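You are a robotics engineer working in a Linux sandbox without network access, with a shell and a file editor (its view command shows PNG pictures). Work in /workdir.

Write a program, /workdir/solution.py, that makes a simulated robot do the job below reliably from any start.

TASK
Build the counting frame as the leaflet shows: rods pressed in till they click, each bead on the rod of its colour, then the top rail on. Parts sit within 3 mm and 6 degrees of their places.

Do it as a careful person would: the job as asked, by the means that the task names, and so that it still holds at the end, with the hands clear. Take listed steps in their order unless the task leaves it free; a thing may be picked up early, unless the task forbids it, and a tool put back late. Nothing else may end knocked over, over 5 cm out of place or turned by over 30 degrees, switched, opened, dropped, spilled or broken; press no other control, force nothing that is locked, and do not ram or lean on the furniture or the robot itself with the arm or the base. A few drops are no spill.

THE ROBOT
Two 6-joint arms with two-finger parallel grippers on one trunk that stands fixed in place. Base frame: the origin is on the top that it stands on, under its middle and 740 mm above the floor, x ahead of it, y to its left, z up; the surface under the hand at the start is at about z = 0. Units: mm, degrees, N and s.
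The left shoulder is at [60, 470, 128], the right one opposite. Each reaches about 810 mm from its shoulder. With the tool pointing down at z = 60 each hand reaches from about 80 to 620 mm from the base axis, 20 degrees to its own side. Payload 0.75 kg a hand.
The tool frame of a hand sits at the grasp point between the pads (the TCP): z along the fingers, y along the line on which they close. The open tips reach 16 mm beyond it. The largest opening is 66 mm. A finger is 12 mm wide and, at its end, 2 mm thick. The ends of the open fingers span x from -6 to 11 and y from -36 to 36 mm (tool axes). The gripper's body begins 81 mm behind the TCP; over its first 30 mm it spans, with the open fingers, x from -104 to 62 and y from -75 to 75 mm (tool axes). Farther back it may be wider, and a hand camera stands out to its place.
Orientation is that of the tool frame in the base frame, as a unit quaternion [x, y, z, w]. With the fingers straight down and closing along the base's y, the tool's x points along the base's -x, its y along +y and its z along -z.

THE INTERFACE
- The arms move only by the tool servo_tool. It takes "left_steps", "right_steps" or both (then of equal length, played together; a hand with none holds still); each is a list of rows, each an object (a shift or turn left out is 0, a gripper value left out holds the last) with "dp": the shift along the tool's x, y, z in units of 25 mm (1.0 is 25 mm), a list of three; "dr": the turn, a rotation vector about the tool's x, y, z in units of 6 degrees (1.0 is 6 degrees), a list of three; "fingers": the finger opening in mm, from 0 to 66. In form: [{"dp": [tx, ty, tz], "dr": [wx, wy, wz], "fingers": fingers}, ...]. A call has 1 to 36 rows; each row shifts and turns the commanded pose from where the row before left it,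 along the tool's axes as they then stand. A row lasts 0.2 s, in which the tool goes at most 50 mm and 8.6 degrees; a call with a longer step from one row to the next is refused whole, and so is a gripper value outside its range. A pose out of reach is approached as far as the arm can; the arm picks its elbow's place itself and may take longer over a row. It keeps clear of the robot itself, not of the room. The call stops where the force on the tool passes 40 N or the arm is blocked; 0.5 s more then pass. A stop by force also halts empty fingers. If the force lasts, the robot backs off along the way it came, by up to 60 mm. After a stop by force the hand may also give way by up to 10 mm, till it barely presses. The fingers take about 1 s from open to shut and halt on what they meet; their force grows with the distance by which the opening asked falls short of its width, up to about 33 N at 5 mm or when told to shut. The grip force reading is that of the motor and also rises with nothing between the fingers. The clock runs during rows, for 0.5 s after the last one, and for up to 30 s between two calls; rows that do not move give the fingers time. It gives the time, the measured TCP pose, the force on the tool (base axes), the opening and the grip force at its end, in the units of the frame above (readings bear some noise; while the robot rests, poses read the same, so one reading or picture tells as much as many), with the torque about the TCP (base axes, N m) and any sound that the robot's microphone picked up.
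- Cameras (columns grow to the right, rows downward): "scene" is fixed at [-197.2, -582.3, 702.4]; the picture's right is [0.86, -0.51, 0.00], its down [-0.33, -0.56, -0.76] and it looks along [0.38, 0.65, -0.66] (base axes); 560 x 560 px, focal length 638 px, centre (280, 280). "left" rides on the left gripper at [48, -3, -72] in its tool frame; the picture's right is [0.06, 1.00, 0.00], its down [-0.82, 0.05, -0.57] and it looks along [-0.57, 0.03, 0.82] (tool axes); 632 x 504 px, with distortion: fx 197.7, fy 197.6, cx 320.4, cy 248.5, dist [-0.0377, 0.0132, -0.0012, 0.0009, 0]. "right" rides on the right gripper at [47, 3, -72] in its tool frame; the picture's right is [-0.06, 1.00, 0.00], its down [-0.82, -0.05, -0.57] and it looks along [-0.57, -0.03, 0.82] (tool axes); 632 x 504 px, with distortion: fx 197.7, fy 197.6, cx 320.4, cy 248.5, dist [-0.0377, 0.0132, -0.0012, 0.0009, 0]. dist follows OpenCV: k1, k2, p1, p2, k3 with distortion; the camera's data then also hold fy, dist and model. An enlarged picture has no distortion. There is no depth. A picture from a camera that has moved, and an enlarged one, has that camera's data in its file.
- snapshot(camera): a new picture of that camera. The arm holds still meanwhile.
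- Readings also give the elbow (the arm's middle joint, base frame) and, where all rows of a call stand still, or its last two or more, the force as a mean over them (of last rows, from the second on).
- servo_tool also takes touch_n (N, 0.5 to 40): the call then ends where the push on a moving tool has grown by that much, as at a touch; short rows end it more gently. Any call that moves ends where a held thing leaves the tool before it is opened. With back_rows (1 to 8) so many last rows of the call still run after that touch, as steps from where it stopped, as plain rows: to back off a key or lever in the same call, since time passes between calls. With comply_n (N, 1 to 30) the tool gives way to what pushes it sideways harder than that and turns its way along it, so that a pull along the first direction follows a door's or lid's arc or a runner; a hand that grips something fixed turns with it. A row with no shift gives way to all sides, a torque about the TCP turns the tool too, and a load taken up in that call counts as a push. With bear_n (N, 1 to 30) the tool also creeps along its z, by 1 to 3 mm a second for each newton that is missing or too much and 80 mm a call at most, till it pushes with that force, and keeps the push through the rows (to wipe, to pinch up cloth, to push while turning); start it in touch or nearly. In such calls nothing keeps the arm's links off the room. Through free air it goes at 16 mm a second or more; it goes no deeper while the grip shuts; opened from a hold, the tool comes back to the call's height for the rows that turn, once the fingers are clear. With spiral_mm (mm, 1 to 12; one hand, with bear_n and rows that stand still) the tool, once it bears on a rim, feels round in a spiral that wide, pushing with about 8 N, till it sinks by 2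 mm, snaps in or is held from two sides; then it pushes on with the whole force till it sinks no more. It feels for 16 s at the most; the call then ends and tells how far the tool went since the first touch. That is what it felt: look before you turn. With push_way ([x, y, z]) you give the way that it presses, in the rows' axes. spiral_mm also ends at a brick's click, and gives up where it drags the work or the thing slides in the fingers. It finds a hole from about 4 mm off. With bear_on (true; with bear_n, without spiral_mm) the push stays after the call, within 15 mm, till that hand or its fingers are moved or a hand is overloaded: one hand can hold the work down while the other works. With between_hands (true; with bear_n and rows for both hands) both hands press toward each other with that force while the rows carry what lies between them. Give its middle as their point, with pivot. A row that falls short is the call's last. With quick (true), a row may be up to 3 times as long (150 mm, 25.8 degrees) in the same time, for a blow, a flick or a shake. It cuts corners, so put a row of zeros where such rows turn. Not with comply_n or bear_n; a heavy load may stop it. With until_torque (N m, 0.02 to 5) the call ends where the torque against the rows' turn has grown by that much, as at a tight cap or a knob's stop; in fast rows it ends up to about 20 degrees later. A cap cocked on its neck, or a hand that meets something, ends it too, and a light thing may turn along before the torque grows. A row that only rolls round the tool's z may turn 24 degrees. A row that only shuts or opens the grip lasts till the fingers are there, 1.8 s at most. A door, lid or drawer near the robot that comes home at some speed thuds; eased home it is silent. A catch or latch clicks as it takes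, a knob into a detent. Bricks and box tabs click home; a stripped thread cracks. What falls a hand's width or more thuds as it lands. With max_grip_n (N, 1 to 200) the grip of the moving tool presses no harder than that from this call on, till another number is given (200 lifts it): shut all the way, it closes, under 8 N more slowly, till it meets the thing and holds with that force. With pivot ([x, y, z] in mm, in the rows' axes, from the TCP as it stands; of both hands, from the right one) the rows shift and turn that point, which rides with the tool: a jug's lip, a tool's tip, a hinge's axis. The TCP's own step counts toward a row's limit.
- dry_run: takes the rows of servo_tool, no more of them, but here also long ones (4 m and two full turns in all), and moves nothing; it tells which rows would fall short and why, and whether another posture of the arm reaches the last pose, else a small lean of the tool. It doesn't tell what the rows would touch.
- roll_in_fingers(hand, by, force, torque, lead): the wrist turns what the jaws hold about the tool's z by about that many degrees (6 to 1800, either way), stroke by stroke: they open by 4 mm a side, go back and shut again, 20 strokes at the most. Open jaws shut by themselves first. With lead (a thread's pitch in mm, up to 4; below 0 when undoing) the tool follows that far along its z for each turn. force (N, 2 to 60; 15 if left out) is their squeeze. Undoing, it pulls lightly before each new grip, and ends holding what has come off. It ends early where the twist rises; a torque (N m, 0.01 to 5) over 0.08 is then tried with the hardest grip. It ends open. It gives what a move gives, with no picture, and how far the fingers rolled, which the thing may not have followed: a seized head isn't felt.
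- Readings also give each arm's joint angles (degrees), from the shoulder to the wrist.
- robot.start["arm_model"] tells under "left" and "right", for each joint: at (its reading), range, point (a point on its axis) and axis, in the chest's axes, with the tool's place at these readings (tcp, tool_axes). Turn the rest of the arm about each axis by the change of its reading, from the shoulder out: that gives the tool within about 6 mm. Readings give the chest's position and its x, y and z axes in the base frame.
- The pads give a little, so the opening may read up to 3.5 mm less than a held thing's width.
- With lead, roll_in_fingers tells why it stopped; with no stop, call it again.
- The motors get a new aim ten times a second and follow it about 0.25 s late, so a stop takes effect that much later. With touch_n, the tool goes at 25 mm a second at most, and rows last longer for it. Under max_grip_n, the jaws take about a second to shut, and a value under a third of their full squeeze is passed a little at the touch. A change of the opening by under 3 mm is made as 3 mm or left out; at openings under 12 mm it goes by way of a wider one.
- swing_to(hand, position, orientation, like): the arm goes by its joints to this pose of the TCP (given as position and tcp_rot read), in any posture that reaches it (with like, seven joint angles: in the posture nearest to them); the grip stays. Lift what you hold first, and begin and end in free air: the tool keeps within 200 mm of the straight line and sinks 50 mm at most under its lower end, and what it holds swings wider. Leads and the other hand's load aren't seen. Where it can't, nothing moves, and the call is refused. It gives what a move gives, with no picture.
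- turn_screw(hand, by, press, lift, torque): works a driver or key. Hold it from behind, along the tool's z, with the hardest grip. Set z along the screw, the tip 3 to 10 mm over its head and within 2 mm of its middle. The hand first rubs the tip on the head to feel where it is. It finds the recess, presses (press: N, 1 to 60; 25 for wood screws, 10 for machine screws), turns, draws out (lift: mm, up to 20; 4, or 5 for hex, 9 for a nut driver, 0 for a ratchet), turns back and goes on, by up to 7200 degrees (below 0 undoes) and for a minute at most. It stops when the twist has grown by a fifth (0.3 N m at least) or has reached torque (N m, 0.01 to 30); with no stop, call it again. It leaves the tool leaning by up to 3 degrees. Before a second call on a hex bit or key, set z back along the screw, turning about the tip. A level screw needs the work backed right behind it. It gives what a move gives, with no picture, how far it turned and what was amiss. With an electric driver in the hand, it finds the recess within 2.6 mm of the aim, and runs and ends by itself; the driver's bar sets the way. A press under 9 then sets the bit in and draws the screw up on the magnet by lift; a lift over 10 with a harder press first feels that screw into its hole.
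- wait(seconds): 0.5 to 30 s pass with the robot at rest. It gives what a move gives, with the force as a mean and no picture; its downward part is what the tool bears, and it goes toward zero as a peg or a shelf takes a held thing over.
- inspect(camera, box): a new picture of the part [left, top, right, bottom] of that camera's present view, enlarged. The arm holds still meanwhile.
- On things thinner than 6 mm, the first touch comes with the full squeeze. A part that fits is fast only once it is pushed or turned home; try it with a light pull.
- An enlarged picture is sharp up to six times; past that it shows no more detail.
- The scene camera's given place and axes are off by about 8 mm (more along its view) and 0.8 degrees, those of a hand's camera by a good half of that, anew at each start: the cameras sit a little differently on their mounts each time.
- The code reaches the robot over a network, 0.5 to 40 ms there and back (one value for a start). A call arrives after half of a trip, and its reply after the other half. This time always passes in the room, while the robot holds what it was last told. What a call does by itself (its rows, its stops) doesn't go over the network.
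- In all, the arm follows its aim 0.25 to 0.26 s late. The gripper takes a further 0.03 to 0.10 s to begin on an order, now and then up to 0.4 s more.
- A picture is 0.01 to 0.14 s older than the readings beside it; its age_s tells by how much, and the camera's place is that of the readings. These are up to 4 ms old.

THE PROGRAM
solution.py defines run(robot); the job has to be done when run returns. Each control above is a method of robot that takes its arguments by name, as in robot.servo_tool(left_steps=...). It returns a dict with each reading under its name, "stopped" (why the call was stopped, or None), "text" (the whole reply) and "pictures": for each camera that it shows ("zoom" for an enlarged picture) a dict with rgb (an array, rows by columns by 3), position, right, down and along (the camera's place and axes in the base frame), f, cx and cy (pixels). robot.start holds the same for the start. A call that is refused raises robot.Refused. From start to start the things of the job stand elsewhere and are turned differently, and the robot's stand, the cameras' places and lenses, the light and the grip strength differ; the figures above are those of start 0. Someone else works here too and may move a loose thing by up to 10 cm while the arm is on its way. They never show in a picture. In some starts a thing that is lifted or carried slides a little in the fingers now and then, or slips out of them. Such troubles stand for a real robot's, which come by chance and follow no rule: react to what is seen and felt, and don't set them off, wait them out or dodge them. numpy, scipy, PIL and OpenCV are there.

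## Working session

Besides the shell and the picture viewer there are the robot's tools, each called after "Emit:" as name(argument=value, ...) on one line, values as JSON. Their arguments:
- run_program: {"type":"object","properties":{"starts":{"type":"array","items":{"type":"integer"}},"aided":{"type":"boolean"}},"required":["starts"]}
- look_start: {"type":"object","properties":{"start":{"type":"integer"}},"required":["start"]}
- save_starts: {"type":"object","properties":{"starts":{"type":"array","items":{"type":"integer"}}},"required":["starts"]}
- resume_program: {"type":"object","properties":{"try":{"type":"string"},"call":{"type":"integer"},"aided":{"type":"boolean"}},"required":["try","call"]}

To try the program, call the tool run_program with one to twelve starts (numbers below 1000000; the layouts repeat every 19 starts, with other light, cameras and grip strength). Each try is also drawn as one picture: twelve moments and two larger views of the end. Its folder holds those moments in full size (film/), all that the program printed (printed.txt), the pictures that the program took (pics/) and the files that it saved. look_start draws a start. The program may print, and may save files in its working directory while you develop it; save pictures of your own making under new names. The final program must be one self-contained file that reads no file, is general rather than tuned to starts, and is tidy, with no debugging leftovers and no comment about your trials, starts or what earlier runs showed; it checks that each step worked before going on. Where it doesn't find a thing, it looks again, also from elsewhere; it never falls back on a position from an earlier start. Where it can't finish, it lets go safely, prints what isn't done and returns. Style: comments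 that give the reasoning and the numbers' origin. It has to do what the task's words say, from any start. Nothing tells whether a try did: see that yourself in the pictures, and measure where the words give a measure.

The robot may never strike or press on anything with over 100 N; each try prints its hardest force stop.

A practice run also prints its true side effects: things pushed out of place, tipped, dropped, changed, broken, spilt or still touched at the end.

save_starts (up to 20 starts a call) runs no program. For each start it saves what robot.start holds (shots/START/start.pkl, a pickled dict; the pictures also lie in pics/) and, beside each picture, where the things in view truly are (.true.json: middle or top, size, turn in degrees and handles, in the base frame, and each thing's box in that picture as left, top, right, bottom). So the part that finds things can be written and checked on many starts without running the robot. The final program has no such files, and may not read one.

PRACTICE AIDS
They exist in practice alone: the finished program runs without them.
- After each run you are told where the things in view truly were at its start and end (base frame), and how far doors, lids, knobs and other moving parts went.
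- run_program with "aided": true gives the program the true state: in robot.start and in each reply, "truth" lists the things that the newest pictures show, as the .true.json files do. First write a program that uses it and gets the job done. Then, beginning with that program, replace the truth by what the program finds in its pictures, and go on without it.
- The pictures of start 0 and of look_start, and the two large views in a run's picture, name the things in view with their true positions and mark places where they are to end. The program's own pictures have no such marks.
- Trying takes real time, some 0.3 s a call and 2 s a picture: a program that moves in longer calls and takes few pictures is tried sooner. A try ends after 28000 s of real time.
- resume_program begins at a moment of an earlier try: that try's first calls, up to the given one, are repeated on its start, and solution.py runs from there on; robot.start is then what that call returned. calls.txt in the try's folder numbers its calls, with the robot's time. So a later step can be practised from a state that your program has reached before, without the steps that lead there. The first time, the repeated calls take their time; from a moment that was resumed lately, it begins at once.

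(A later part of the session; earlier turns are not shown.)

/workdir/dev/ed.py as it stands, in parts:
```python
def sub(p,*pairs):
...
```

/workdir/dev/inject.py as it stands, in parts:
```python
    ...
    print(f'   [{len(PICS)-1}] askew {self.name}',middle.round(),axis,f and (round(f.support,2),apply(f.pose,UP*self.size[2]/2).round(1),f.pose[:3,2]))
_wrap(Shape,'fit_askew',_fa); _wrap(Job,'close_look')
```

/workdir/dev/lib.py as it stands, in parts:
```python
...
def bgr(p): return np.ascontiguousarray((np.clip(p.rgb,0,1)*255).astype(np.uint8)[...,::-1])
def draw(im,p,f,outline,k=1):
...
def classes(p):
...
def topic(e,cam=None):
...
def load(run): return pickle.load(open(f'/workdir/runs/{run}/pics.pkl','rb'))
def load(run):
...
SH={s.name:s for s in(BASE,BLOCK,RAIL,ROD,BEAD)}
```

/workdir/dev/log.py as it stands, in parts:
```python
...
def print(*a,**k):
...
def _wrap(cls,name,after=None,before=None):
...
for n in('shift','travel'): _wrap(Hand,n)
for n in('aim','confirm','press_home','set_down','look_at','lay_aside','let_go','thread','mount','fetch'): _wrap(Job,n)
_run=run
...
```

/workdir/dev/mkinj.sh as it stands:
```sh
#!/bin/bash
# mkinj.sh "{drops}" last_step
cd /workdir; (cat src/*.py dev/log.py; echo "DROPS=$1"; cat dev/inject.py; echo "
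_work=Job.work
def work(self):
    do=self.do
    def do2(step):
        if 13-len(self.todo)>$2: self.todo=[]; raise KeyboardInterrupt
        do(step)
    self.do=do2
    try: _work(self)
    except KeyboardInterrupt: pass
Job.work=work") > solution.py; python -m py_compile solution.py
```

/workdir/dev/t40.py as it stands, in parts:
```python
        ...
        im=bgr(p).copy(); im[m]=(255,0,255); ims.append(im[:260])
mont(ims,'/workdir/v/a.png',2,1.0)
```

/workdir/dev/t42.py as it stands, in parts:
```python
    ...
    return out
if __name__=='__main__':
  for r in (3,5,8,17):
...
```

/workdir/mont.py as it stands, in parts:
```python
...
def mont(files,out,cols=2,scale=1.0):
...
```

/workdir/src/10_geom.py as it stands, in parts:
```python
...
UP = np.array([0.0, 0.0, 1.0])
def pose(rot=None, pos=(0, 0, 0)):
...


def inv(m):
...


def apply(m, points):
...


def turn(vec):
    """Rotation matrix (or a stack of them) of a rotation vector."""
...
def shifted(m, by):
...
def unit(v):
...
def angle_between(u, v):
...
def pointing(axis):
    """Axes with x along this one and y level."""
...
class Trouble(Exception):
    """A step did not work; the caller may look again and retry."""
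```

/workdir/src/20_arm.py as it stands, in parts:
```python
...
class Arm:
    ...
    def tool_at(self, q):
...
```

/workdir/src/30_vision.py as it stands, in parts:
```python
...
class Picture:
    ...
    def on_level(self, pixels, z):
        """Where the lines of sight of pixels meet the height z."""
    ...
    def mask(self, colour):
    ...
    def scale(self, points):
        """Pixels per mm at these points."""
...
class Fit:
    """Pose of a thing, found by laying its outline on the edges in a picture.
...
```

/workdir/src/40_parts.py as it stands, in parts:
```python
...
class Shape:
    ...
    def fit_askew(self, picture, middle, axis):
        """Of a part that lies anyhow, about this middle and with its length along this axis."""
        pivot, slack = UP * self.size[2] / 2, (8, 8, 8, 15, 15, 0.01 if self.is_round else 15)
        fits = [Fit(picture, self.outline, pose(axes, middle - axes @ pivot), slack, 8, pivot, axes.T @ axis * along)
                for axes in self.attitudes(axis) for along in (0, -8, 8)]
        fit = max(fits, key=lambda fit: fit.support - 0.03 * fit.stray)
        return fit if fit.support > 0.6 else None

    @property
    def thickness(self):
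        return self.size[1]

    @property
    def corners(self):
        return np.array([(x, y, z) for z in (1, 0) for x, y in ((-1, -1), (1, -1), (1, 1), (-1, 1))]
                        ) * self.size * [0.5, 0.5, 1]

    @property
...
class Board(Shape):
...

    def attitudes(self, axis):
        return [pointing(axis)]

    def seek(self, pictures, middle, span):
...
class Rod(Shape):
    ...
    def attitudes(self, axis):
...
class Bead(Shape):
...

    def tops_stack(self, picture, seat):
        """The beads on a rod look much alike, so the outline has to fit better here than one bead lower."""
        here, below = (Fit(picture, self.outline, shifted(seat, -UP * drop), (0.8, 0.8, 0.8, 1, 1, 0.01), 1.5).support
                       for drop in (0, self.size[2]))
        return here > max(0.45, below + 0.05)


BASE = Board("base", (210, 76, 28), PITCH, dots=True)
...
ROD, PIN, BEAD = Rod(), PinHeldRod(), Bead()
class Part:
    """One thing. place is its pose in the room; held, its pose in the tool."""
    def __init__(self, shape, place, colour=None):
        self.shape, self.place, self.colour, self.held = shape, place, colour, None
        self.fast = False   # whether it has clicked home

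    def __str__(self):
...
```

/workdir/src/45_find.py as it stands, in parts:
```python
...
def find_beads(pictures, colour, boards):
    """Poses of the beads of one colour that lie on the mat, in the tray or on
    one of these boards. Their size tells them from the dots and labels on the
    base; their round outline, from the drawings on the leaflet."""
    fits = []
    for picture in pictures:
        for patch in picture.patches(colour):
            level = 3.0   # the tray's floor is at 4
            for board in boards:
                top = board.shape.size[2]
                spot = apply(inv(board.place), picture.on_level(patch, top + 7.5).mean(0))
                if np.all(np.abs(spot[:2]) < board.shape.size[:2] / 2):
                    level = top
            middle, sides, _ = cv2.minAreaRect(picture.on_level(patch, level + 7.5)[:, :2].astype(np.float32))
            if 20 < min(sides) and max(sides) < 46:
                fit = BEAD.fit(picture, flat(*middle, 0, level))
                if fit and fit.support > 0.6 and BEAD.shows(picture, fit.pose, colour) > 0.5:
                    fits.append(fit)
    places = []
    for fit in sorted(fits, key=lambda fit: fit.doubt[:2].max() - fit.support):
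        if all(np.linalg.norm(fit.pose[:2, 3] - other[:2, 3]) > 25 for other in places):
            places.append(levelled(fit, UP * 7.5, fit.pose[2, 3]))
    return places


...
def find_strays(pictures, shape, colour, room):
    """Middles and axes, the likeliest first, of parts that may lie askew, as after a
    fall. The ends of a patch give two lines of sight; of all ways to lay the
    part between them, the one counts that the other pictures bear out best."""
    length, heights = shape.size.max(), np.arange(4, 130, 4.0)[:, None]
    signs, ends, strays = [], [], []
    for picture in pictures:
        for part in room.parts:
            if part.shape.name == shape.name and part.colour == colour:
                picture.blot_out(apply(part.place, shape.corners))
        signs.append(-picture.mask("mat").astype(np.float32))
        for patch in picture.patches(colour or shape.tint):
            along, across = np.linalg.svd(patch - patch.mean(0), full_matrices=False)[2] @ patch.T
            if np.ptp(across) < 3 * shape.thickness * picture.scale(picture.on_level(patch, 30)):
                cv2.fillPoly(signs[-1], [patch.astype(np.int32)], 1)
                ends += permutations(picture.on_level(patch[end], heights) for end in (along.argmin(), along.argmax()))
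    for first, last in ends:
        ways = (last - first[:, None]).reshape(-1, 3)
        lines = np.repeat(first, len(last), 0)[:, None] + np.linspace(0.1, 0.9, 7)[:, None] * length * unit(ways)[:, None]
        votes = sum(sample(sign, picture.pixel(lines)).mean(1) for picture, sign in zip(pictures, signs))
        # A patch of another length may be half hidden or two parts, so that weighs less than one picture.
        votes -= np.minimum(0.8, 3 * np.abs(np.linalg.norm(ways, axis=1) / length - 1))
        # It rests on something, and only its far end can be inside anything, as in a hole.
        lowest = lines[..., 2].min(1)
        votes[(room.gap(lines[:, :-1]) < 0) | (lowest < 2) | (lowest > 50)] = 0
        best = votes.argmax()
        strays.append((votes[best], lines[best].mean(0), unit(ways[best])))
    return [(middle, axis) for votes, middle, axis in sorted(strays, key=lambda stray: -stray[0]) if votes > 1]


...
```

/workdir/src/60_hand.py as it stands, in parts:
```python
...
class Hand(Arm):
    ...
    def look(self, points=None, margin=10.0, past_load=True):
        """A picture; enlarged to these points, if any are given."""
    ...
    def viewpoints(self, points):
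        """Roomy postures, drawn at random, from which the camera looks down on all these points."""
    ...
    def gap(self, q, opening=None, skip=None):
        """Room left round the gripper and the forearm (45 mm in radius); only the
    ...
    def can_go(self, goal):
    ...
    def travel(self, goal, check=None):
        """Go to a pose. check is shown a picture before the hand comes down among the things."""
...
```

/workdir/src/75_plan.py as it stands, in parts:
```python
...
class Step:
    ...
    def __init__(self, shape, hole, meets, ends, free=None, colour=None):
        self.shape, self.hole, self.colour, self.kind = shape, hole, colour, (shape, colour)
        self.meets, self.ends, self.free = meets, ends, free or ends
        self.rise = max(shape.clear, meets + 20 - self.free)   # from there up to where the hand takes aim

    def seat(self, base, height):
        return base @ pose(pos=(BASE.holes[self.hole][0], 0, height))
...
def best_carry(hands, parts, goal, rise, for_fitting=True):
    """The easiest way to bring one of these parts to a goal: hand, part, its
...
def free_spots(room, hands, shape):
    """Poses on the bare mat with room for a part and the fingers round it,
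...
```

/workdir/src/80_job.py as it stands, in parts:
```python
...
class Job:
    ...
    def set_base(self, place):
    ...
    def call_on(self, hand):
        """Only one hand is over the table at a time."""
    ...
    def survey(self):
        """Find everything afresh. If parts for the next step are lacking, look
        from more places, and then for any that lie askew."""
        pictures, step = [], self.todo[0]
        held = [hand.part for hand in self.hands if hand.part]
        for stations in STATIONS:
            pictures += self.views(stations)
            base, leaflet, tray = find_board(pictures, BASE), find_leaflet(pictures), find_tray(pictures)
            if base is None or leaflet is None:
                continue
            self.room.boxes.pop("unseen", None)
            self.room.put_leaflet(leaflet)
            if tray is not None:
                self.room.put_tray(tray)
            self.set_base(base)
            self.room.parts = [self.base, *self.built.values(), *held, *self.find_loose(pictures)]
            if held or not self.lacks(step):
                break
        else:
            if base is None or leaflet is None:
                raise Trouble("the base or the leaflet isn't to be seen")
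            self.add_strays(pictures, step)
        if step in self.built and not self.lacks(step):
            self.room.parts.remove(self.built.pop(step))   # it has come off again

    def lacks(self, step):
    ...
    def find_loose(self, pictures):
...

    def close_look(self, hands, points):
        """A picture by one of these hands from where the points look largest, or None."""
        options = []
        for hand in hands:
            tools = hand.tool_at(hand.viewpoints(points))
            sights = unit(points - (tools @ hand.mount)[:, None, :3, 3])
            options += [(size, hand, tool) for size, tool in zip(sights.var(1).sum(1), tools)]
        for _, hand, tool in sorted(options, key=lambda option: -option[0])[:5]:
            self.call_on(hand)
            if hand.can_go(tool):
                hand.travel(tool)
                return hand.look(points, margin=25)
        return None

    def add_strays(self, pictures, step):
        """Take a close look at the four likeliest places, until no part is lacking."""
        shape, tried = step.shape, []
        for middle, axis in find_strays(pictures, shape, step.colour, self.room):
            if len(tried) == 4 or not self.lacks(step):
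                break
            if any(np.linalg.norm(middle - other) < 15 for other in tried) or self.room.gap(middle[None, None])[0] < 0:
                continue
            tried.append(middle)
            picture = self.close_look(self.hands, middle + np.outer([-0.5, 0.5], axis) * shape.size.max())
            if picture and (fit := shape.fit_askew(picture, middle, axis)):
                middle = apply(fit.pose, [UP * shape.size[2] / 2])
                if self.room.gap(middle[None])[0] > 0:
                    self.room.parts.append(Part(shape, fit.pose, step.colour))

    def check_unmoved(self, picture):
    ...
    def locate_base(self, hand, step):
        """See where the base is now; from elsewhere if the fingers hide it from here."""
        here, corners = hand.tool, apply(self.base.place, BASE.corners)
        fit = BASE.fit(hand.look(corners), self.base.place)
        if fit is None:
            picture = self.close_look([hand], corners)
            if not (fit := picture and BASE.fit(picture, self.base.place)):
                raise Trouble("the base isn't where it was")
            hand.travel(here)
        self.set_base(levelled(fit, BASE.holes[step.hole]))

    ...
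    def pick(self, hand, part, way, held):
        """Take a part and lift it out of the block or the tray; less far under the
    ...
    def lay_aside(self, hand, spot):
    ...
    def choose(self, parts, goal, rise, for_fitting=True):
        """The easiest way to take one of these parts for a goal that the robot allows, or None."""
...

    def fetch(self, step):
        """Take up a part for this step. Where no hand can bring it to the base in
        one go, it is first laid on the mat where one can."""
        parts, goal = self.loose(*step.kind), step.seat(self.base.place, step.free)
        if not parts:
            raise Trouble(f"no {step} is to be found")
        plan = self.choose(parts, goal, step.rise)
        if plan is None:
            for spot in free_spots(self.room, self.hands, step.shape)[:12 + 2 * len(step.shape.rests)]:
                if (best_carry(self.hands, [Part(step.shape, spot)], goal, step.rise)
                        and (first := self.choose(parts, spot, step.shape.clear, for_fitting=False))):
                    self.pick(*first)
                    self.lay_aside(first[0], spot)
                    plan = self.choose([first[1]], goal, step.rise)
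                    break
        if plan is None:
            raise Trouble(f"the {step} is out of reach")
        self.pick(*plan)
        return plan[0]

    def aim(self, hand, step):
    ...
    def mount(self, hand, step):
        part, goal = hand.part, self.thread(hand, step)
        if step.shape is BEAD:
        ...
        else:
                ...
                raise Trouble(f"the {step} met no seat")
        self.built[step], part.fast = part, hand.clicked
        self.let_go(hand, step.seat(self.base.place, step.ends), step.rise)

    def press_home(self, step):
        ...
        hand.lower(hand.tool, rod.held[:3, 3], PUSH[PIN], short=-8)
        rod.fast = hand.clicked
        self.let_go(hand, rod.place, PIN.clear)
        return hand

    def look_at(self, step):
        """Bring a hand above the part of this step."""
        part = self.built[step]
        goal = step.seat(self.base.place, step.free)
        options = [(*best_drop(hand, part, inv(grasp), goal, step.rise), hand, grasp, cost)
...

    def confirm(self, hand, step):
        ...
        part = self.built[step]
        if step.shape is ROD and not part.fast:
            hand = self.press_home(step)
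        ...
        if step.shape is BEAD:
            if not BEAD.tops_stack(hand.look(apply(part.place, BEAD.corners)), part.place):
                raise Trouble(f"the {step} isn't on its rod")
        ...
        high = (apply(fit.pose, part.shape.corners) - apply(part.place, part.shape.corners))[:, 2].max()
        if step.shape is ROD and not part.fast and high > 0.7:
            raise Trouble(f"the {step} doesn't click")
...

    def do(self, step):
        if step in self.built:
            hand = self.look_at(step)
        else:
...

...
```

```bash
cd /workdir; export PYTHONPATH=dev:$PYTHONPATH; cat > dev/t43.py <<'E'
from lib import *
import re,time
def cases():
    for f in sorted(glob.glob('/workdir/runs/03*/log.txt')):
        run=f.split('/')[-2]; L=[l for l in open(f) if ' askew ' in l]
        if not L: continue
        P=load(run)
        for l in L:
            m=re.match(r'\s*\[(\d+)\] askew (.*?) \[(.*?)\] \[(.*?)\] (.*)',l)
            yield run,int(m[1]),SH[m[2]],topic(P[int(m[1])]),np.array(m[3].split(),float),unit(np.array(m[4].split(),float)),m[5]
def fit2(self,picture,middle,axis):
    pivot, slack = UP * self.size[2] / 2, (12, 12, 12, 15, 15, 0.01 if self.is_round else 15)
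    aside=unit(np.cross(middle-picture.camera[:3,3],axis))
    best=None
    guesses=[pose(axes, middle+by - axes @ pivot) for axes in self.attitudes(axis) for by in [0*axis,-10*axis,10*axis,-8*aside,8*aside]]
    for k in range(3):
        fits=sorted((Fit(picture,self.outline,g,slack,8,pivot) for g in guesses),key=lambda f:-f.support)
        best=fits[0]
        guesses=[f.pose@pose(pos=UP*a) for f in fits[:2] for a in (0,-8,8)]+[best.pose@pose(turn([180,0,0]),2*pivot)]
    return best
if __name__=='__main__':
  ims=[]
  for run,i,sh,p,mid,ax,old in cases():
    if abs(mid[1])>500 or mid[0]<-60: continue
    t=time.time(); f=fit2(sh,p,mid,ax)
    print(run,i,old[:18].strip(),'->',round(f.support,2),apply(f.pose,UP*sh.size[2]/2).round(1),f.pose[:3,2],'%.1fs'%(time.time()-t))
    im=draw(bgr(p),p,f,sh.outline); cv2.putText(im,f"{run} {i} {f.support:.2f}",(5,25),0,0.9,(255,255,255),2); ims.append(im)
  mont(ims,'/workdir/v/a.png',7,0.42)
E
python dev/t43.py
```

```text
030_start3 39 (np.float64(0.85), -> 0.77 [235.1 132.5  65.1] [ 0.01 -0.01  1.  ] 1.1s
030_start3 62 (np.float64(0.95), -> 0.95 [249.9 130.8  63.8] [-0. -0.  1.] 0.9s
030_start3 85 (np.float64(0.97), -> 0.97 [289.   56.9  32. ] [-0.09  0.99 -0.06] 1.1s
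030_start5 39 (np.float64(0.99), -> 0.99 [348.8 -31.9  22.1] [-0.11  0.96  0.26] 1.1s
030_start5 61 (np.float64(0.96), -> 0.96 [348.2 -33.6  22.5] [-0.12  0.95  0.28] 1.2s
030_start5 62 (np.float64(0.99), -> 0.98 [403.4  94.4   5.1] [ 0.92 -0.38 -0.  ] 1.2s
030_start5 83 (np.float64(0.99), -> 0.99 [403.7  93.9   3.5] [ 0.93 -0.37  0.03] 1.1s
030_start5 84 (np.float64(1.0), -> 1.0 [ 80.4 149.4   4.5] [-1.   -0.01 -0.03] 1.0s
030_start5 112 (np.float64(1.0), -> 0.95 [126.8  49.3   7.5] [0.49 0.87 0.02] 1.5s
030_start5 129 (np.float64(0.96), -> 0.96 [241.4  20.7  33.4] [-0.09 -1.   -0.01] 1.2s
030_start5 144 (np.float64(0.96), -> 0.97 [241.3  21.2  33.3] [-0.09 -1.   -0.01] 1.2s
030_start5 159 (np.float64(0.95), -> 0.95 [241.7  21.   33.3] [-0.09 -1.   -0.01] 1.2s
031_start17 39 (np.float64(0.99), -> 0.99 [341.5 131.   19.6] [-0.75 -0.59 -0.31] 1.2s
031_start17 61 (np.float64(0.98), -> 0.98 [341.1 131.9  19.8] [-0.75 -0.6  -0.27] 1.2s
031_start17 62 (np.float64(0.88), -> 0.87 [334.2 269.5  32.5] [ 0.84  0.55 -0.01] 1.1s
031_start17 90 (np.float64(0.94), -> 0.91 [133.5  -0.   63.3] [-0.01 -0.    1.  ] 1.0s
031_start5 62 (np.float64(0.79), -> 0.75 [65.8 98.2  4.8] [-0.26 -0.97  0.05] 1.3s
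031_start5 63 None -> 0.81 [311.   49.4  70.5] [-0.01 -0.06  1.  ] 1.2s
031_start5 64 (np.float64(0.68), -> 0.81 [ 70.2 111.8  -7.7] [0.26 0.97 0.03] 1.0s
031_start5 65 None -> 0.44 [207.8  37.3  41.4] [ 0.86  0.39 -0.33] 1.2s
031_start5 86 None -> 0.89 [312.   47.5  71.3] [-0.03 -0.05  1.  ] 1.1s
031_start5 102 None -> 0.91 [312.2  48.3  73. ] [-0.04 -0.09  0.99] 1.2s
031_start8 39 None -> 0.78 [369.8 176.  -11.6] [-0.99 -0.05  0.12] 1.4s
031_start8 40 None -> 0.65 [377.3 205.1  24.1] [ 0.97 -0.06 -0.25] 1.3s
031_start8 41 (np.float64(0.78), -> 0.99 [395.8 203.7  19.9] [ 0.96 -0.06 -0.26] 1.3s
031_start8 63 (np.float64(0.81), -> 0.94 [328.6 284.5  27.1] [-0.51 -0.86  0.05] 1.3s
031_start8 64 (np.float64(0.76), -> 0.93 [328.4 284.2  27.5] [-0.51 -0.86  0.03] 1.3s
031_start8 80 (np.float64(0.92), -> 0.94 [329.9 287.4  27.8] [-0.51 -0.86  0.05] 1.5s
031_start8 81 None -> 0.86 [395.8 177.8 -14.3] [ 0.97 -0.05 -0.24] 1.4s
031_start8 108 None -> 0.87 [396.1 178.3 -13.8] [ 0.98 -0.03 -0.22] 1.4s
031_start8 125 None -> 0.79 [379.2 182.6  -5.6] [-0.96  0.08  0.28] 1.4s
031_start8 142 None -> 0.86 [396.3 177.9 -15. ] [ 0.97 -0.05 -0.25] 1.4s
031_start8 158 None -> 0.79 [378.7 182.   -5.8] [-0.96  0.08  0.27] 1.4s
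```

View /workdir/v/a.png

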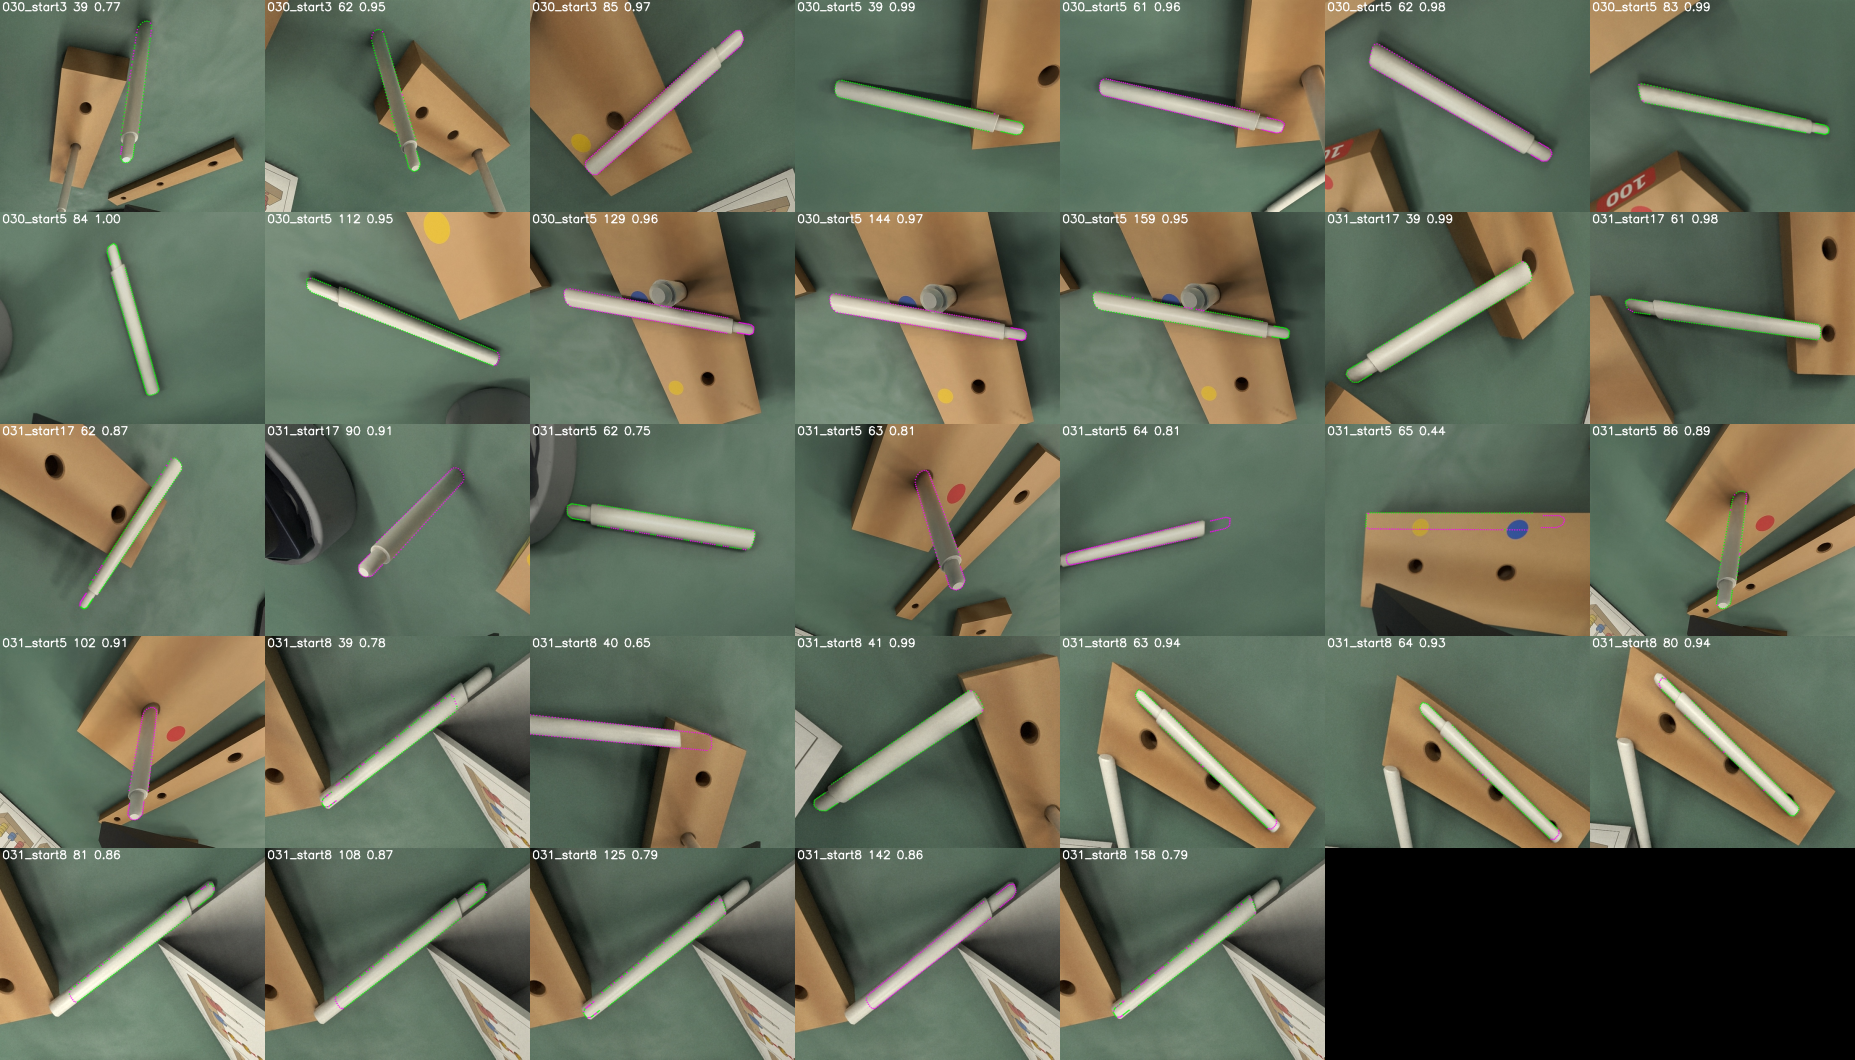

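```bash
cd /workdir; export PYTHONPATH=dev:$PYTHONPATH; cat > dev/t44.py <<'E'
from t43 import *
P=load('031_start8'); p=topic(P[108]); ims=[]
mid=np.array([395.8,203.7,19.9]); ax=unit(np.array([.96,-.06,-.26])); piv=UP*62
g=pose(ROD.attitudes(ax)[0],mid-ROD.attitudes(ax)[0]@piv)
class F: pose=g
ims.append(draw(bgr(p),p,F,ROD.outline))
for reach in(8,4,2):
    f=Fit(p,ROD.outline,g,(8,8,8,15,15,.01),reach,piv); print(reach,f.support,apply(f.pose,piv)); ims.append(draw(bgr(p),p,f,ROD.outline))
ims.append(cv2.cvtColor(p.mask('cream').astype(np.uint8)*255,cv2.COLOR_GRAY2BGR))
ims.append(classes(p))
mont(ims,'/workdir/v/a.png',3,1)
print(p.scale(mid[None]))
E
python dev/t44.py
```

```text
8 0.42196531791907516 [395.46 203.83  19.54]
4 0.43352601156069365 [396.25 204.09  19.55]
2 0.48255813953488375 [395.96 203.22  18.58]
3.723826484045075
```

View /workdir/v/a.png

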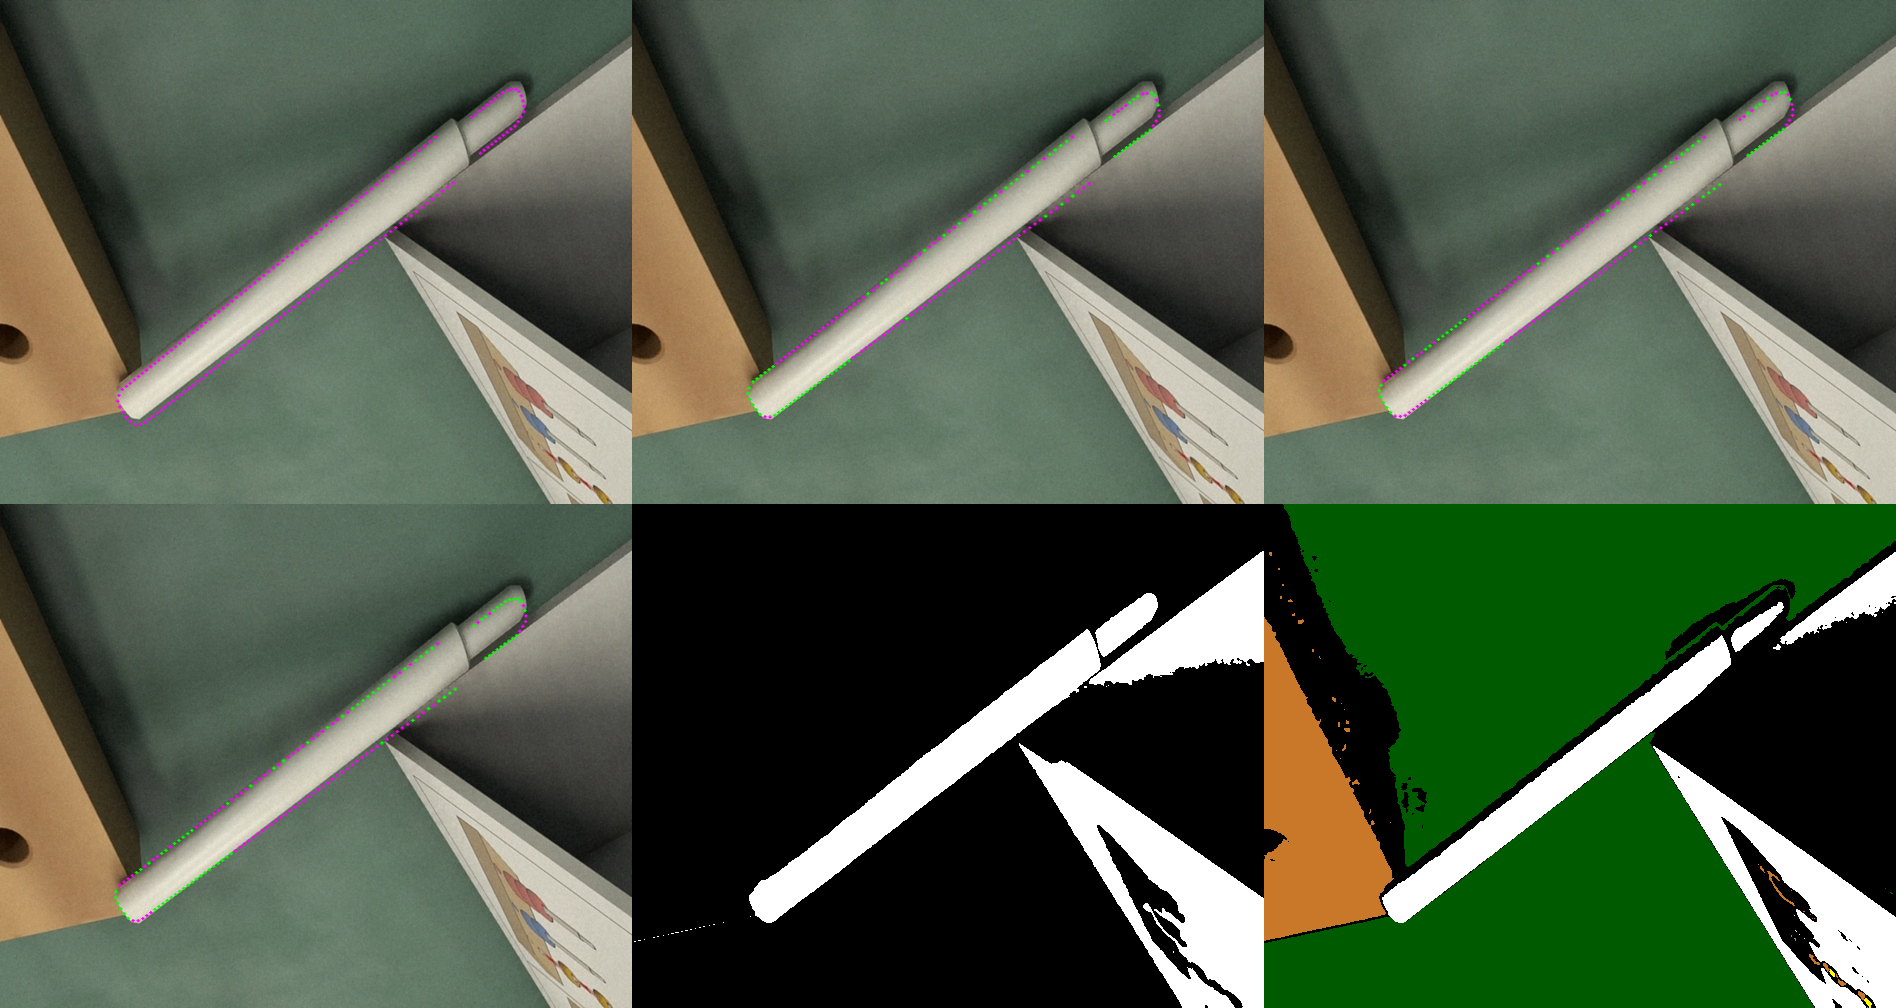

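```bash
cd /workdir; export PYTHONPATH=dev:$PYTHONPATH; rm -rf /tmp/src_031; cp -r src /tmp/src_031; python - <<'E'
from ed import sub
sub('src/40_parts.py',
'''        """Of a part that lies anyhow, about this middle and with its length along this axis."""
        pivot, slack = UP * self.size[2] / 2, (8, 8, 8, 15, 15, 0.01 if self.is_round else 15)
        fits = [Fit(picture, self.outline, pose(axes, middle - axes @ pivot), slack, 8, pivot, axes.T @ axis * along)
                for axes in self.attitudes(axis) for along in (0, -8, 8)]
        fit = max(fits, key=lambda fit: fit.support - 0.03 * fit.stray)
        return fit if fit.support > 0.6 else None
''',
'''        """Of a part that lies anyhow, about this middle and with its length along this
        axis. The guess can be a cm off, so the search begins from several places, and
        again from the best. Wrong fits reach a support of 0.8, or lie in the table."""
        pivot, slack = UP * self.size[2] / 2, (12, 12, 12, 15, 15, 0.01 if self.is_round else 15)
        aside = unit(np.cross(middle - picture.camera[:3, 3], axis))
        guesses = [pose(axes, middle + by - axes @ pivot) for axes in self.attitudes(axis)
                   for by in (0, -10 * axis, 10 * axis, -8 * aside, 8 * aside)]
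        for _ in range(3):
            fits = sorted((Fit(picture, self.outline, guess, slack, 8, pivot) for guess in guesses),
                          key=lambda fit: -fit.support)
            guesses = [shifted(fit.pose, axis * along) for fit in fits[:2] for along in (0, -8, 8)]
        return fits[0] if fits[0].support > 0.82 and apply(fits[0].pose, pivot)[2] > 2 else None

    def sits(self, picture, seat):
        return self.fit(picture, seat) is not None
''',
'''    def tops_stack(self, picture, seat):''','''    def sits(self, picture, seat):''',
'''        self.shape, self.place, self.colour, self.held = shape, place, colour, None
        self.fast = False   # whether it has clicked home
''','''        self.shape, self.place, self.colour, self.held = shape, place, colour, None
''')
sub('src/45_find.py',
'''        # It rests on something, and only its far end can be inside anything, as in a hole.
        lowest = lines[..., 2].min(1)
        votes[(room.gap(lines[:, :-1]) < 0) | (lowest < 2) | (lowest > 50)] = 0
''','''        # It rests on something, within reach, and only its far end can be inside anything, as in a hole.
        lowest, far = lines[..., 2].min(1), np.any(np.abs(lines[:, 3, :2] - (280, 0)) > (350, 550), 1)
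        votes[(room.gap(lines[:, :-1]) < 0) | (lowest < 2) | (lowest > 50) | far] = 0
''')
sub('src/75_plan.py',
'''        self.rise = max(shape.clear, meets + 20 - self.free)   # from there up to where the hand takes aim
''','''        self.rise = max(shape.clear, meets + 20 - self.free)   # from there up to where the hand takes aim
        self.clicked = False
''')
sub('src/80_job.py',
'''        """Find everything afresh. If parts for the next step are lacking, look
        from more places, and then for any that lie askew."""''',
'''        """Find everything afresh. If parts for the next step are lacking, look from
        more places, then at that step's seat, and then for any that lie askew."""''',
'''            self.set_base(base)
            self.room.parts = [self.base, *self.built.values(), *held, *self.find_loose(pictures)]
            if held or not self.lacks(step):
                break
        else:
            if base is None or leaflet is None:
                raise Trouble("the base or the leaflet isn't to be seen")
            self.add_strays(pictures, step)
        if step in self.built and not self.lacks(step):
            self.room.parts.remove(self.built.pop(step))   # it has come off again
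''','''            self.set_base(base)
            self.built.pop(step, None)
            self.room.parts = [self.base, *self.built.values(), *held, *self.find_loose(pictures)]
            if held or not self.lacks(step):
                return
        if base is None or leaflet is None:
            raise Trouble("the base or the leaflet isn't to be seen")
        self.look_at_seat(step)
        if step not in self.built:
            self.add_strays(pictures, step)
''',
'''    def close_look(self, hands, points):
        """A picture by one of these hands from where the points look largest, or None."""
        options = []
        for hand in hands:
            tools = hand.tool_at(hand.viewpoints(points))
            sights = unit(points - (tools @ hand.mount)[:, None, :3, 3])
            options += [(size, hand, tool) for size, tool in zip(sights.var(1).sum(1), tools)]
        for _, hand, tool in sorted(options, key=lambda option: -option[0])[:5]:
            self.call_on(hand)
            if hand.can_go(tool):
                hand.travel(tool)
                return hand.look(points, margin=25)
        return None

    def add_strays(self, pictures, step):
        """Take a close look at the four likeliest places, until no part is lacking."""
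''','''    def close_looks(self, hands, points):
        """Up to three pictures by these hands, from sides 25 degrees apart; first
        from where the points look largest."""
        options, sides = [], []
        for hand in hands:
            tools = hand.tool_at(hand.viewpoints(points))
            sights = unit(points - (tools @ hand.mount)[:, None, :3, 3])
            options += [(sight, hand, tool) for sight, tool in zip(sights, tools)]
        for sight, hand, tool in sorted(options, key=lambda option: -option[0].var(0).sum()):
            if len(sides) < 3 and all(angle_between(sight.mean(0), side) > 25 for side in sides):
                sides.append(sight.mean(0))
                self.call_on(hand)
                if hand.can_go(tool):
                    hand.travel(tool)
                    yield hand.look(points, margin=25)

    def look_at_seat(self, step):
        """A part may be in its seat though its step didn't end well, as when it slipped out just above it."""
        part = Part(step.shape, step.seat(self.base.place, step.ends), step.colour)
        hand = self.hover(step, part)
        self.locate_base(hand, step)
        part.place = step.seat(self.base.place, step.ends)
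        if part.shape.sits(hand.look(apply(part.place, part.shape.corners)), part.place):
            self.built[step] = part
            self.room.parts.append(part)

    def add_strays(self, pictures, step):
        """Take close looks at the four likeliest places, until no part is lacking."""
''',
'''            picture = self.close_look(self.hands, middle + np.outer([-0.5, 0.5], axis) * shape.size.max())
            if picture and (fit := shape.fit_askew(picture, middle, axis)):
                middle = apply(fit.pose, [UP * shape.size[2] / 2])
                if self.room.gap(middle[None])[0] > 0:
                    self.room.parts.append(Part(shape, fit.pose, step.colour))
''','''            looks = self.close_looks(self.hands, middle + np.outer([-0.5, 0.5], axis) * shape.size.max())
            fit = next(filter(None, (shape.fit_askew(picture, middle, axis) for picture in looks)), None)
            if fit and self.room.gap(apply(fit.pose, [UP * shape.size[2] / 2])[None])[0] > 2:   # not a known one
                self.room.parts.append(Part(shape, fit.pose, step.colour))
''',
'''            picture = self.close_look([hand], corners)
            if not (fit := picture and BASE.fit(picture, self.base.place)):
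                raise Trouble("the base isn't where it was")
''','''            fits = (BASE.fit(picture, self.base.place) for picture in self.close_looks([hand], corners))
            if not (fit := next(filter(None, fits), None)):
                raise Trouble("the base isn't where it was")
''',
'''    def fetch(self, step):
        """Take up a part for this step. Where no hand can bring it to the base in
        one go, it is first laid on the mat where one can."""
        parts, goal = self.loose(*step.kind), step.seat(self.base.place, step.free)
        if not parts:
            raise Trouble(f"no {step} is to be found")
        plan = self.choose(parts, goal, step.rise)
        if plan is None:
            for spot in free_spots(self.room, self.hands, step.shape)[:12 + 2 * len(step.shape.rests)]:
                if (best_carry(self.hands, [Part(step.shape, spot)], goal, step.rise)
                        and (first := self.choose(parts, spot, step.shape.clear, for_fitting=False))):
                    self.pick(*first)
                    self.lay_aside(first[0], spot)
                    plan = self.choose([first[1]], goal, step.rise)
                    break
        if plan is None:
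            raise Trouble(f"the {step} is out of reach")
        self.pick(*plan)
        return plan[0]
''','''    def relay(self, parts, goal, rise):
        """Where no hand can bring one of these parts to a goal in one go, lay it
        on the mat where one can. Gives the way to take it from there, or None."""
        shape = parts[0].shape
        for spot in free_spots(self.room, self.hands, shape)[:12 + 2 * len(shape.rests)]:
            if (best_carry(self.hands, [Part(shape, spot)], goal, rise)
                    and (first := self.choose(parts, spot, shape.clear, for_fitting=False))):
                self.pick(*first)
                self.lay_aside(first[0], spot)
                return self.choose([first[1]], goal, rise)
        return None

    def fetch(self, step):
        """Take up a part for this step; first any that has fallen onto the base, where it is in the way."""
        loose, goal = self.loose(*step.kind), step.seat(self.base.place, step.free)
        fallen = [part for part in loose if BASE.is_under(self.base.place, apply(part.place, part.shape.cloud)).any()]
        for parts in filter(None, (fallen, loose)):
            if plan := self.choose(parts, goal, step.rise) or self.relay(parts, goal, step.rise):
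                self.pick(*plan)
                return plan[0]
        raise Trouble(f"the {step} is out of reach" if loose else f"no {step} is to be found")
''',
'''        self.built[step], part.fast = part, hand.clicked
''','''        self.built[step], step.clicked = part, hand.clicked
''',
'''        rod.fast = hand.clicked
''','''        step.clicked = hand.clicked
''',
'''    def look_at(self, step):
        """Bring a hand above the part of this step."""
        part = self.built[step]
        goal''','''    def hover(self, step, part):
        """Bring a hand to where it would be after putting this part on."""
        goal''',
'''        if step.shape is ROD and not part.fast:''','''        if step.shape is ROD and not step.clicked:''',
'''BEAD.tops_stack(''','''BEAD.sits(''',
'''and not part.fast and high''','''and not step.clicked and high''',
'''            hand = self.look_at(step)''','''            hand = self.hover(step, self.built[step])''')
sub('src/40_parts.py',
'''    def attitudes(self, axis):
        return [pointing(axis)]
''','''    def is_under(self, place, points):
        return np.all(np.abs(apply(inv(place), points)[..., :2]) < self.size[:2] / 2, -1)

    def attitudes(self, axis):
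        return [pointing(axis)]
''')
sub('src/45_find.py',
'''                spot = apply(inv(board.place), picture.on_level(patch, top + 7.5).mean(0))
                if np.all(np.abs(spot[:2]) < board.shape.size[:2] / 2):
''','''                if board.shape.is_under(board.place, picture.on_level(patch, top + 7.5).mean(0)):
''')
sub('dev/log.py',"'look_at',","'hover','relay',")
sub('dev/inject.py',"_wrap(Job,'close_look')","_wrap(Job,'look_at_seat',lambda s,r,st:print('   seat',st,st in s.built))")
E
dev/mkinj.sh "{3,6,9,12}" 12; echo ok
```

```text
ok
```

Emit:
run_program(starts=[3,5,8,17])

```text
start 3: the program ran to its end; ended at 1227 s after 1054 calls; force stops 0; side effects: none; picture: runs/032_start3/film.png
truly, at the start (base frame, mm): counting frame base middle [227.0, 34.0, 14.0], turned -3.0 degrees; top rail middle [115.0, 267.0, 7.0], turned 68.0 degrees; bead middle [205.0, -182.0, 12.0], turned -129.0 degrees; bead middle [167.0, -224.0, 12.0], turned -129.0 degrees; bead middle [133.0, -268.0, 12.0], turned -129.0 degrees; bead middle [248.0, -214.0, 12.0], turned -129.0 degrees; bead middle [218.0, -261.0, 12.0], turned -129.0 degrees; bead middle [176.0, -306.0, 12.0], turned -129.0 degrees; bead middle [298.0, -254.0, 12.0], turned -129.0 degrees; bead middle [259.0, -301.0, 12.0], turned -129.0 degrees; bead middle [223.0, -342.0, 12.0], turned -129.0 degrees; rod middle [246.0, 288.0, 69.0], turned -81.0 degrees; rod middle [254.0, 238.0, 69.0], turned -81.0 degrees; rod middle [261.0, 189.0, 69.0], turned -81.0 degrees; leaflet middle [495.0, -69.0, 133.0], turned -95.0 degrees; rod block middle [254.0, 238.0, 14.0], turned -81.0 degrees
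truly, at the end (base frame, mm): counting frame base middle [227.0, 34.0, 14.0], turned -4.0 degrees; top rail middle [115.0, 267.0, 7.0], turned 68.0 degrees; bead middle [197.0, -212.0, 12.0], turned -129.0 degrees; bead middle [165.0, 38.0, 36.0], turned 126.0 degrees; bead middle [119.0, -16.0, 17.0], turned -73.0 degrees; bead middle [166.0, 38.0, 66.0], turned -110.0 degrees; bead middle [217.0, -262.0, 12.0], turned -128.0 degrees; bead middle [176.0, -307.0, 12.0], turned -128.0 degrees; bead middle [228.0, 34.0, 36.0], turned -108.0 degrees; bead middle [259.0, -301.0, 12.0], turned -128.0 degrees; bead middle [166.0, 38.0, 51.0], turned -135.0 degrees; rod middle [289.0, 30.0, 70.0], turned -130.0 degrees; rod middle [227.0, 34.0, 70.0], turned -115.0 degrees; rod middle [165.0, 38.0, 70.0], turned -100.0 degrees; rod block middle [253.0, 239.0, 14.0], turned -81.0 degrees; bead tray middle [213.0, -262.0, 6.0], turned -128.0 degrees
DROP red bead [ 243. -147.  165.]
Looking again: the red bead slipped out of the fingers.
DROP blue bead [ 171. -130.  196.]
Looking again: the blue bead slipped out of the fingers.
Looking again: the blue bead at the blue dot is out of reach.
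Looking again: the blue bead at the blue dot is out of reach.
Looking again: the blue bead at the blue dot is out of reach.
Looking again: the blue bead at the blue dot is out of reach.
Looking again: the blue bead at the blue dot is out of reach.
Not done: blue bead at the blue dot, yellow bead at the yellow dot, yellow bead at the yellow dot, yellow bead at the yellow dot, yellow bead at the yellow dot, top rail.

start 5: the program ran to its end; ended at 1046 s after 1043 calls; force stops 0; side effects: none; picture: runs/032_start5/film.png
truly, at the start (base frame, mm): counting frame base middle [244.0, 7.0, 14.0], turned -163.0 degrees; top rail middle [316.0, 139.0, 7.0], turned -162.0 degrees; bead middle [206.0, -164.0, 12.0], turned -124.0 degrees; bead middle [172.0, -209.0, 12.0], turned -124.0 degrees; bead middle [142.0, -255.0, 12.0], turned -124.0 degrees; bead middle [252.0, -192.0, 12.0], turned -124.0 degrees; bead middle [225.0, -241.0, 12.0], turned -124.0 degrees; bead middle [187.0, -290.0, 12.0], turned -124.0 degrees; bead middle [304.0, -227.0, 12.0], turned -124.0 degrees; bead middle [270.0, -277.0, 12.0], turned -124.0 degrees; bead middle [238.0, -322.0, 12.0], turned -124.0 degrees; rod middle [391.0, 347.0, 69.0], turned -120.0 degrees; rod middle [366.0, 304.0, 69.0], turned -120.0 degrees; rod middle [341.0, 261.0, 69.0], turned -120.0 degrees; bead tray middle [221.0, -242.0, 6.0], turned -124.0 degrees; leaflet middle [617.0, 59.0, 133.0], turned -88.0 degrees
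truly, at the end (base frame, mm): counting frame base middle [245.0, 6.0, 14.0], turned -164.0 degrees; top rail middle [245.0, 6.0, 123.0], turned 16.0 degrees; bead middle [185.0, -12.0, 81.0], turned -108.0 degrees; bead middle [304.0, 23.0, 51.0], turned 164.0 degrees; bead middle [245.0, 6.0, 51.0], turned -68.0 degrees; bead middle [305.0, 23.0, 36.0], turned 153.0 degrees; bead middle [186.0, -11.0, 51.0], turned 62.0 degrees; bead middle [186.0, -11.0, 36.0], turned -137.0 degrees; bead middle [245.0, 5.0, 36.0], turned -90.0 degrees; bead middle [186.0, -11.0, 66.0], turned -17.0 degrees; bead middle [305.0, 24.0, 66.0], turned -106.0 degrees; rod middle [245.0, 6.0, 70.0], turned 121.0 degrees; rod middle [186.0, -11.0, 70.0], turned -163.0 degrees; rod middle [305.0, 23.0, 70.0], turned -72.0 degrees; rod block middle [363.0, 305.0, 14.0], turned -120.0 degrees; bead tray middle [221.0, -242.0, 6.0], turned -124.0 degrees
DROP red bead [318.  -4. 168.]
Looking again: the red bead slipped out of the fingers.
DROP blue bead [ 201. -138.  184.]
Looking again: the blue bead slipped out of the fingers.
Looking again: the blue bead isn't where it was.
DROP yellow bead [ 240. -122.  167.]
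Looking again: the yellow bead slipped out of the fingers.
DROP top rail [305.  91. 157.]
Looking again: the top rail slipped out of the fingers.
The counting frame is built.

start 8: the program ran to its end; ended at 874 s after 869 calls; force stops 0; side effects: none; picture: runs/032_start8/film.png
truly, at the start (base frame, mm): counting frame base middle [274.0, 33.0, 14.0], turned -33.0 degrees; top rail middle [106.0, 235.0, 7.0], turned -150.0 degrees; bead middle [94.0, -225.0, 12.0], turned -79.0 degrees; bead middle [102.0, -281.0, 12.0], turned -79.0 degrees; bead middle [114.0, -335.0, 12.0], turned -79.0 degrees; bead middle [146.0, -212.0, 12.0], turned -79.0 degrees; bead middle [163.0, -266.0, 12.0], turned -79.0 degrees; bead middle [170.0, -327.0, 12.0], turned -79.0 degrees; bead middle [209.0, -200.0, 12.0], turned -79.0 degrees; bead middle [220.0, -260.0, 12.0], turned -79.0 degrees; bead middle [228.0, -314.0, 12.0], turned -79.0 degrees; rod middle [351.0, 332.0, 69.0], turned -109.0 degrees; rod middle [335.0, 285.0, 69.0], turned -109.0 degrees; rod middle [319.0, 238.0, 69.0], turned -109.0 degrees; leaflet middle [534.0, -5.0, 133.0], turned -83.0 degrees; rod block middle [335.0, 285.0, 14.0], turned -109.0 degrees
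truly, at the end (base frame, mm): counting frame base middle [276.0, 37.0, 14.0], turned -32.0 degrees; top rail middle [277.0, 37.0, 123.0], turned -32.0 degrees; bead middle [329.0, 4.0, 81.0], turned -78.0 degrees; bead middle [224.0, 70.0, 66.0], turned -18.0 degrees; bead middle [277.0, 36.0, 51.0], turned 131.0 degrees; bead middle [224.0, 70.0, 51.0], turned -130.0 degrees; bead middle [328.0, 4.0, 51.0], turned -46.0 degrees; bead middle [329.0, 5.0, 66.0], turned 40.0 degrees; bead middle [277.0, 37.0, 36.0], turned -18.0 degrees; bead middle [329.0, 4.0, 36.0], turned 13.0 degrees; bead middle [224.0, 70.0, 36.0], turned -143.0 degrees; rod middle [329.0, 4.0, 70.0], turned -141.0 degrees; rod middle [276.0, 37.0, 70.0], turned -79.0 degrees; rod middle [224.0, 70.0, 70.0], turned -80.0 degrees; rod block middle [333.0, 287.0, 14.0], turned -109.0 degrees; bead tray middle [160.0, -269.0, 6.0], turned -79.0 degrees
DROP red bead [ 146. -217.  152.]
Looking again: the red bead slipped out of the fingers.
DROP blue bead [ 210. -204.  121.]
Looking again: the blue bead slipped out of the fingers.
DROP yellow bead [ 224. -158.  194.]
Looking again: the yellow bead slipped out of the fingers.
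DROP top rail [116. 220. 157.]
Looking again: the top rail slipped out of the fingers.
The counting frame is built.

start 17: the program ran to its end; ended at 840 s after 880 calls; force stops 0; side effects: none; picture: runs/032_start17/film.png
truly, at the start (base frame, mm): counting frame base middle [252.0, -12.0, 14.0], turned -128.0 degrees; top rail middle [126.0, 239.0, 7.0], turned 73.0 degrees; bead middle [129.0, -199.0, 12.0], turned -99.0 degrees; bead middle [118.0, -254.0, 12.0], turned -99.0 degrees; bead middle [110.0, -309.0, 12.0], turned -99.0 degrees; bead middle [182.0, -205.0, 12.0], turned -99.0 degrees; bead middle [180.0, -261.0, 12.0], turned -99.0 degrees; bead middle [166.0, -321.0, 12.0], turned -99.0 degrees; bead middle [245.0, -215.0, 12.0], turned -99.0 degrees; bead middle [235.0, -274.0, 12.0], turned -99.0 degrees; bead middle [225.0, -329.0, 12.0], turned -99.0 degrees; rod middle [332.0, 253.0, 69.0], turned -50.0 degrees; rod middle [365.0, 215.0, 69.0], turned -50.0 degrees; rod middle [397.0, 177.0, 69.0], turned -50.0 degrees; rod block middle [365.0, 215.0, 14.0], turned -50.0 degrees; leaflet middle [592.0, 75.0, 133.0], turned -98.0 degrees
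truly, at the end (base frame, mm): counting frame base middle [257.0, -5.0, 14.0], turned -127.0 degrees; top rail middle [257.0, -5.0, 123.0], turned 53.0 degrees; bead middle [219.0, -55.0, 66.0], turned -136.0 degrees; bead middle [294.0, 44.0, 66.0], turned -155.0 degrees; bead middle [256.0, -5.0, 51.0], turned -64.0 degrees; bead middle [294.0, 44.0, 51.0], turned -113.0 degrees; bead middle [219.0, -55.0, 36.0], turned -67.0 degrees; bead middle [219.0, -54.0, 51.0], turned -103.0 degrees; bead middle [256.0, -6.0, 36.0], turned -98.0 degrees; bead middle [219.0, -54.0, 81.0], turned 85.0 degrees; bead middle [294.0, 44.0, 36.0], turned -53.0 degrees; rod middle [219.0, -54.0, 70.0], turned -82.0 degrees; rod middle [257.0, -5.0, 70.0], turned -104.0 degrees; rod middle [294.0, 44.0, 70.0], turned -78.0 degrees; bead tray middle [176.0, -263.0, 6.0], turned -99.0 degrees; rod block middle [364.0, 216.0, 14.0], turned -50.0 degrees
DROP red bead [ 180. -209.  123.]
Looking again: the red bead slipped out of the fingers.
DROP blue bead [ 241. -218.  121.]
Looking again: the blue bead slipped out of the fingers.
DROP yellow bead [ 243. -206.  163.]
Looking again: the yellow bead slipped out of the fingers.
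DROP top rail [127. 239. 126.]
Looking again: the top rail slipped out of the fingers.
The counting frame is built.
```

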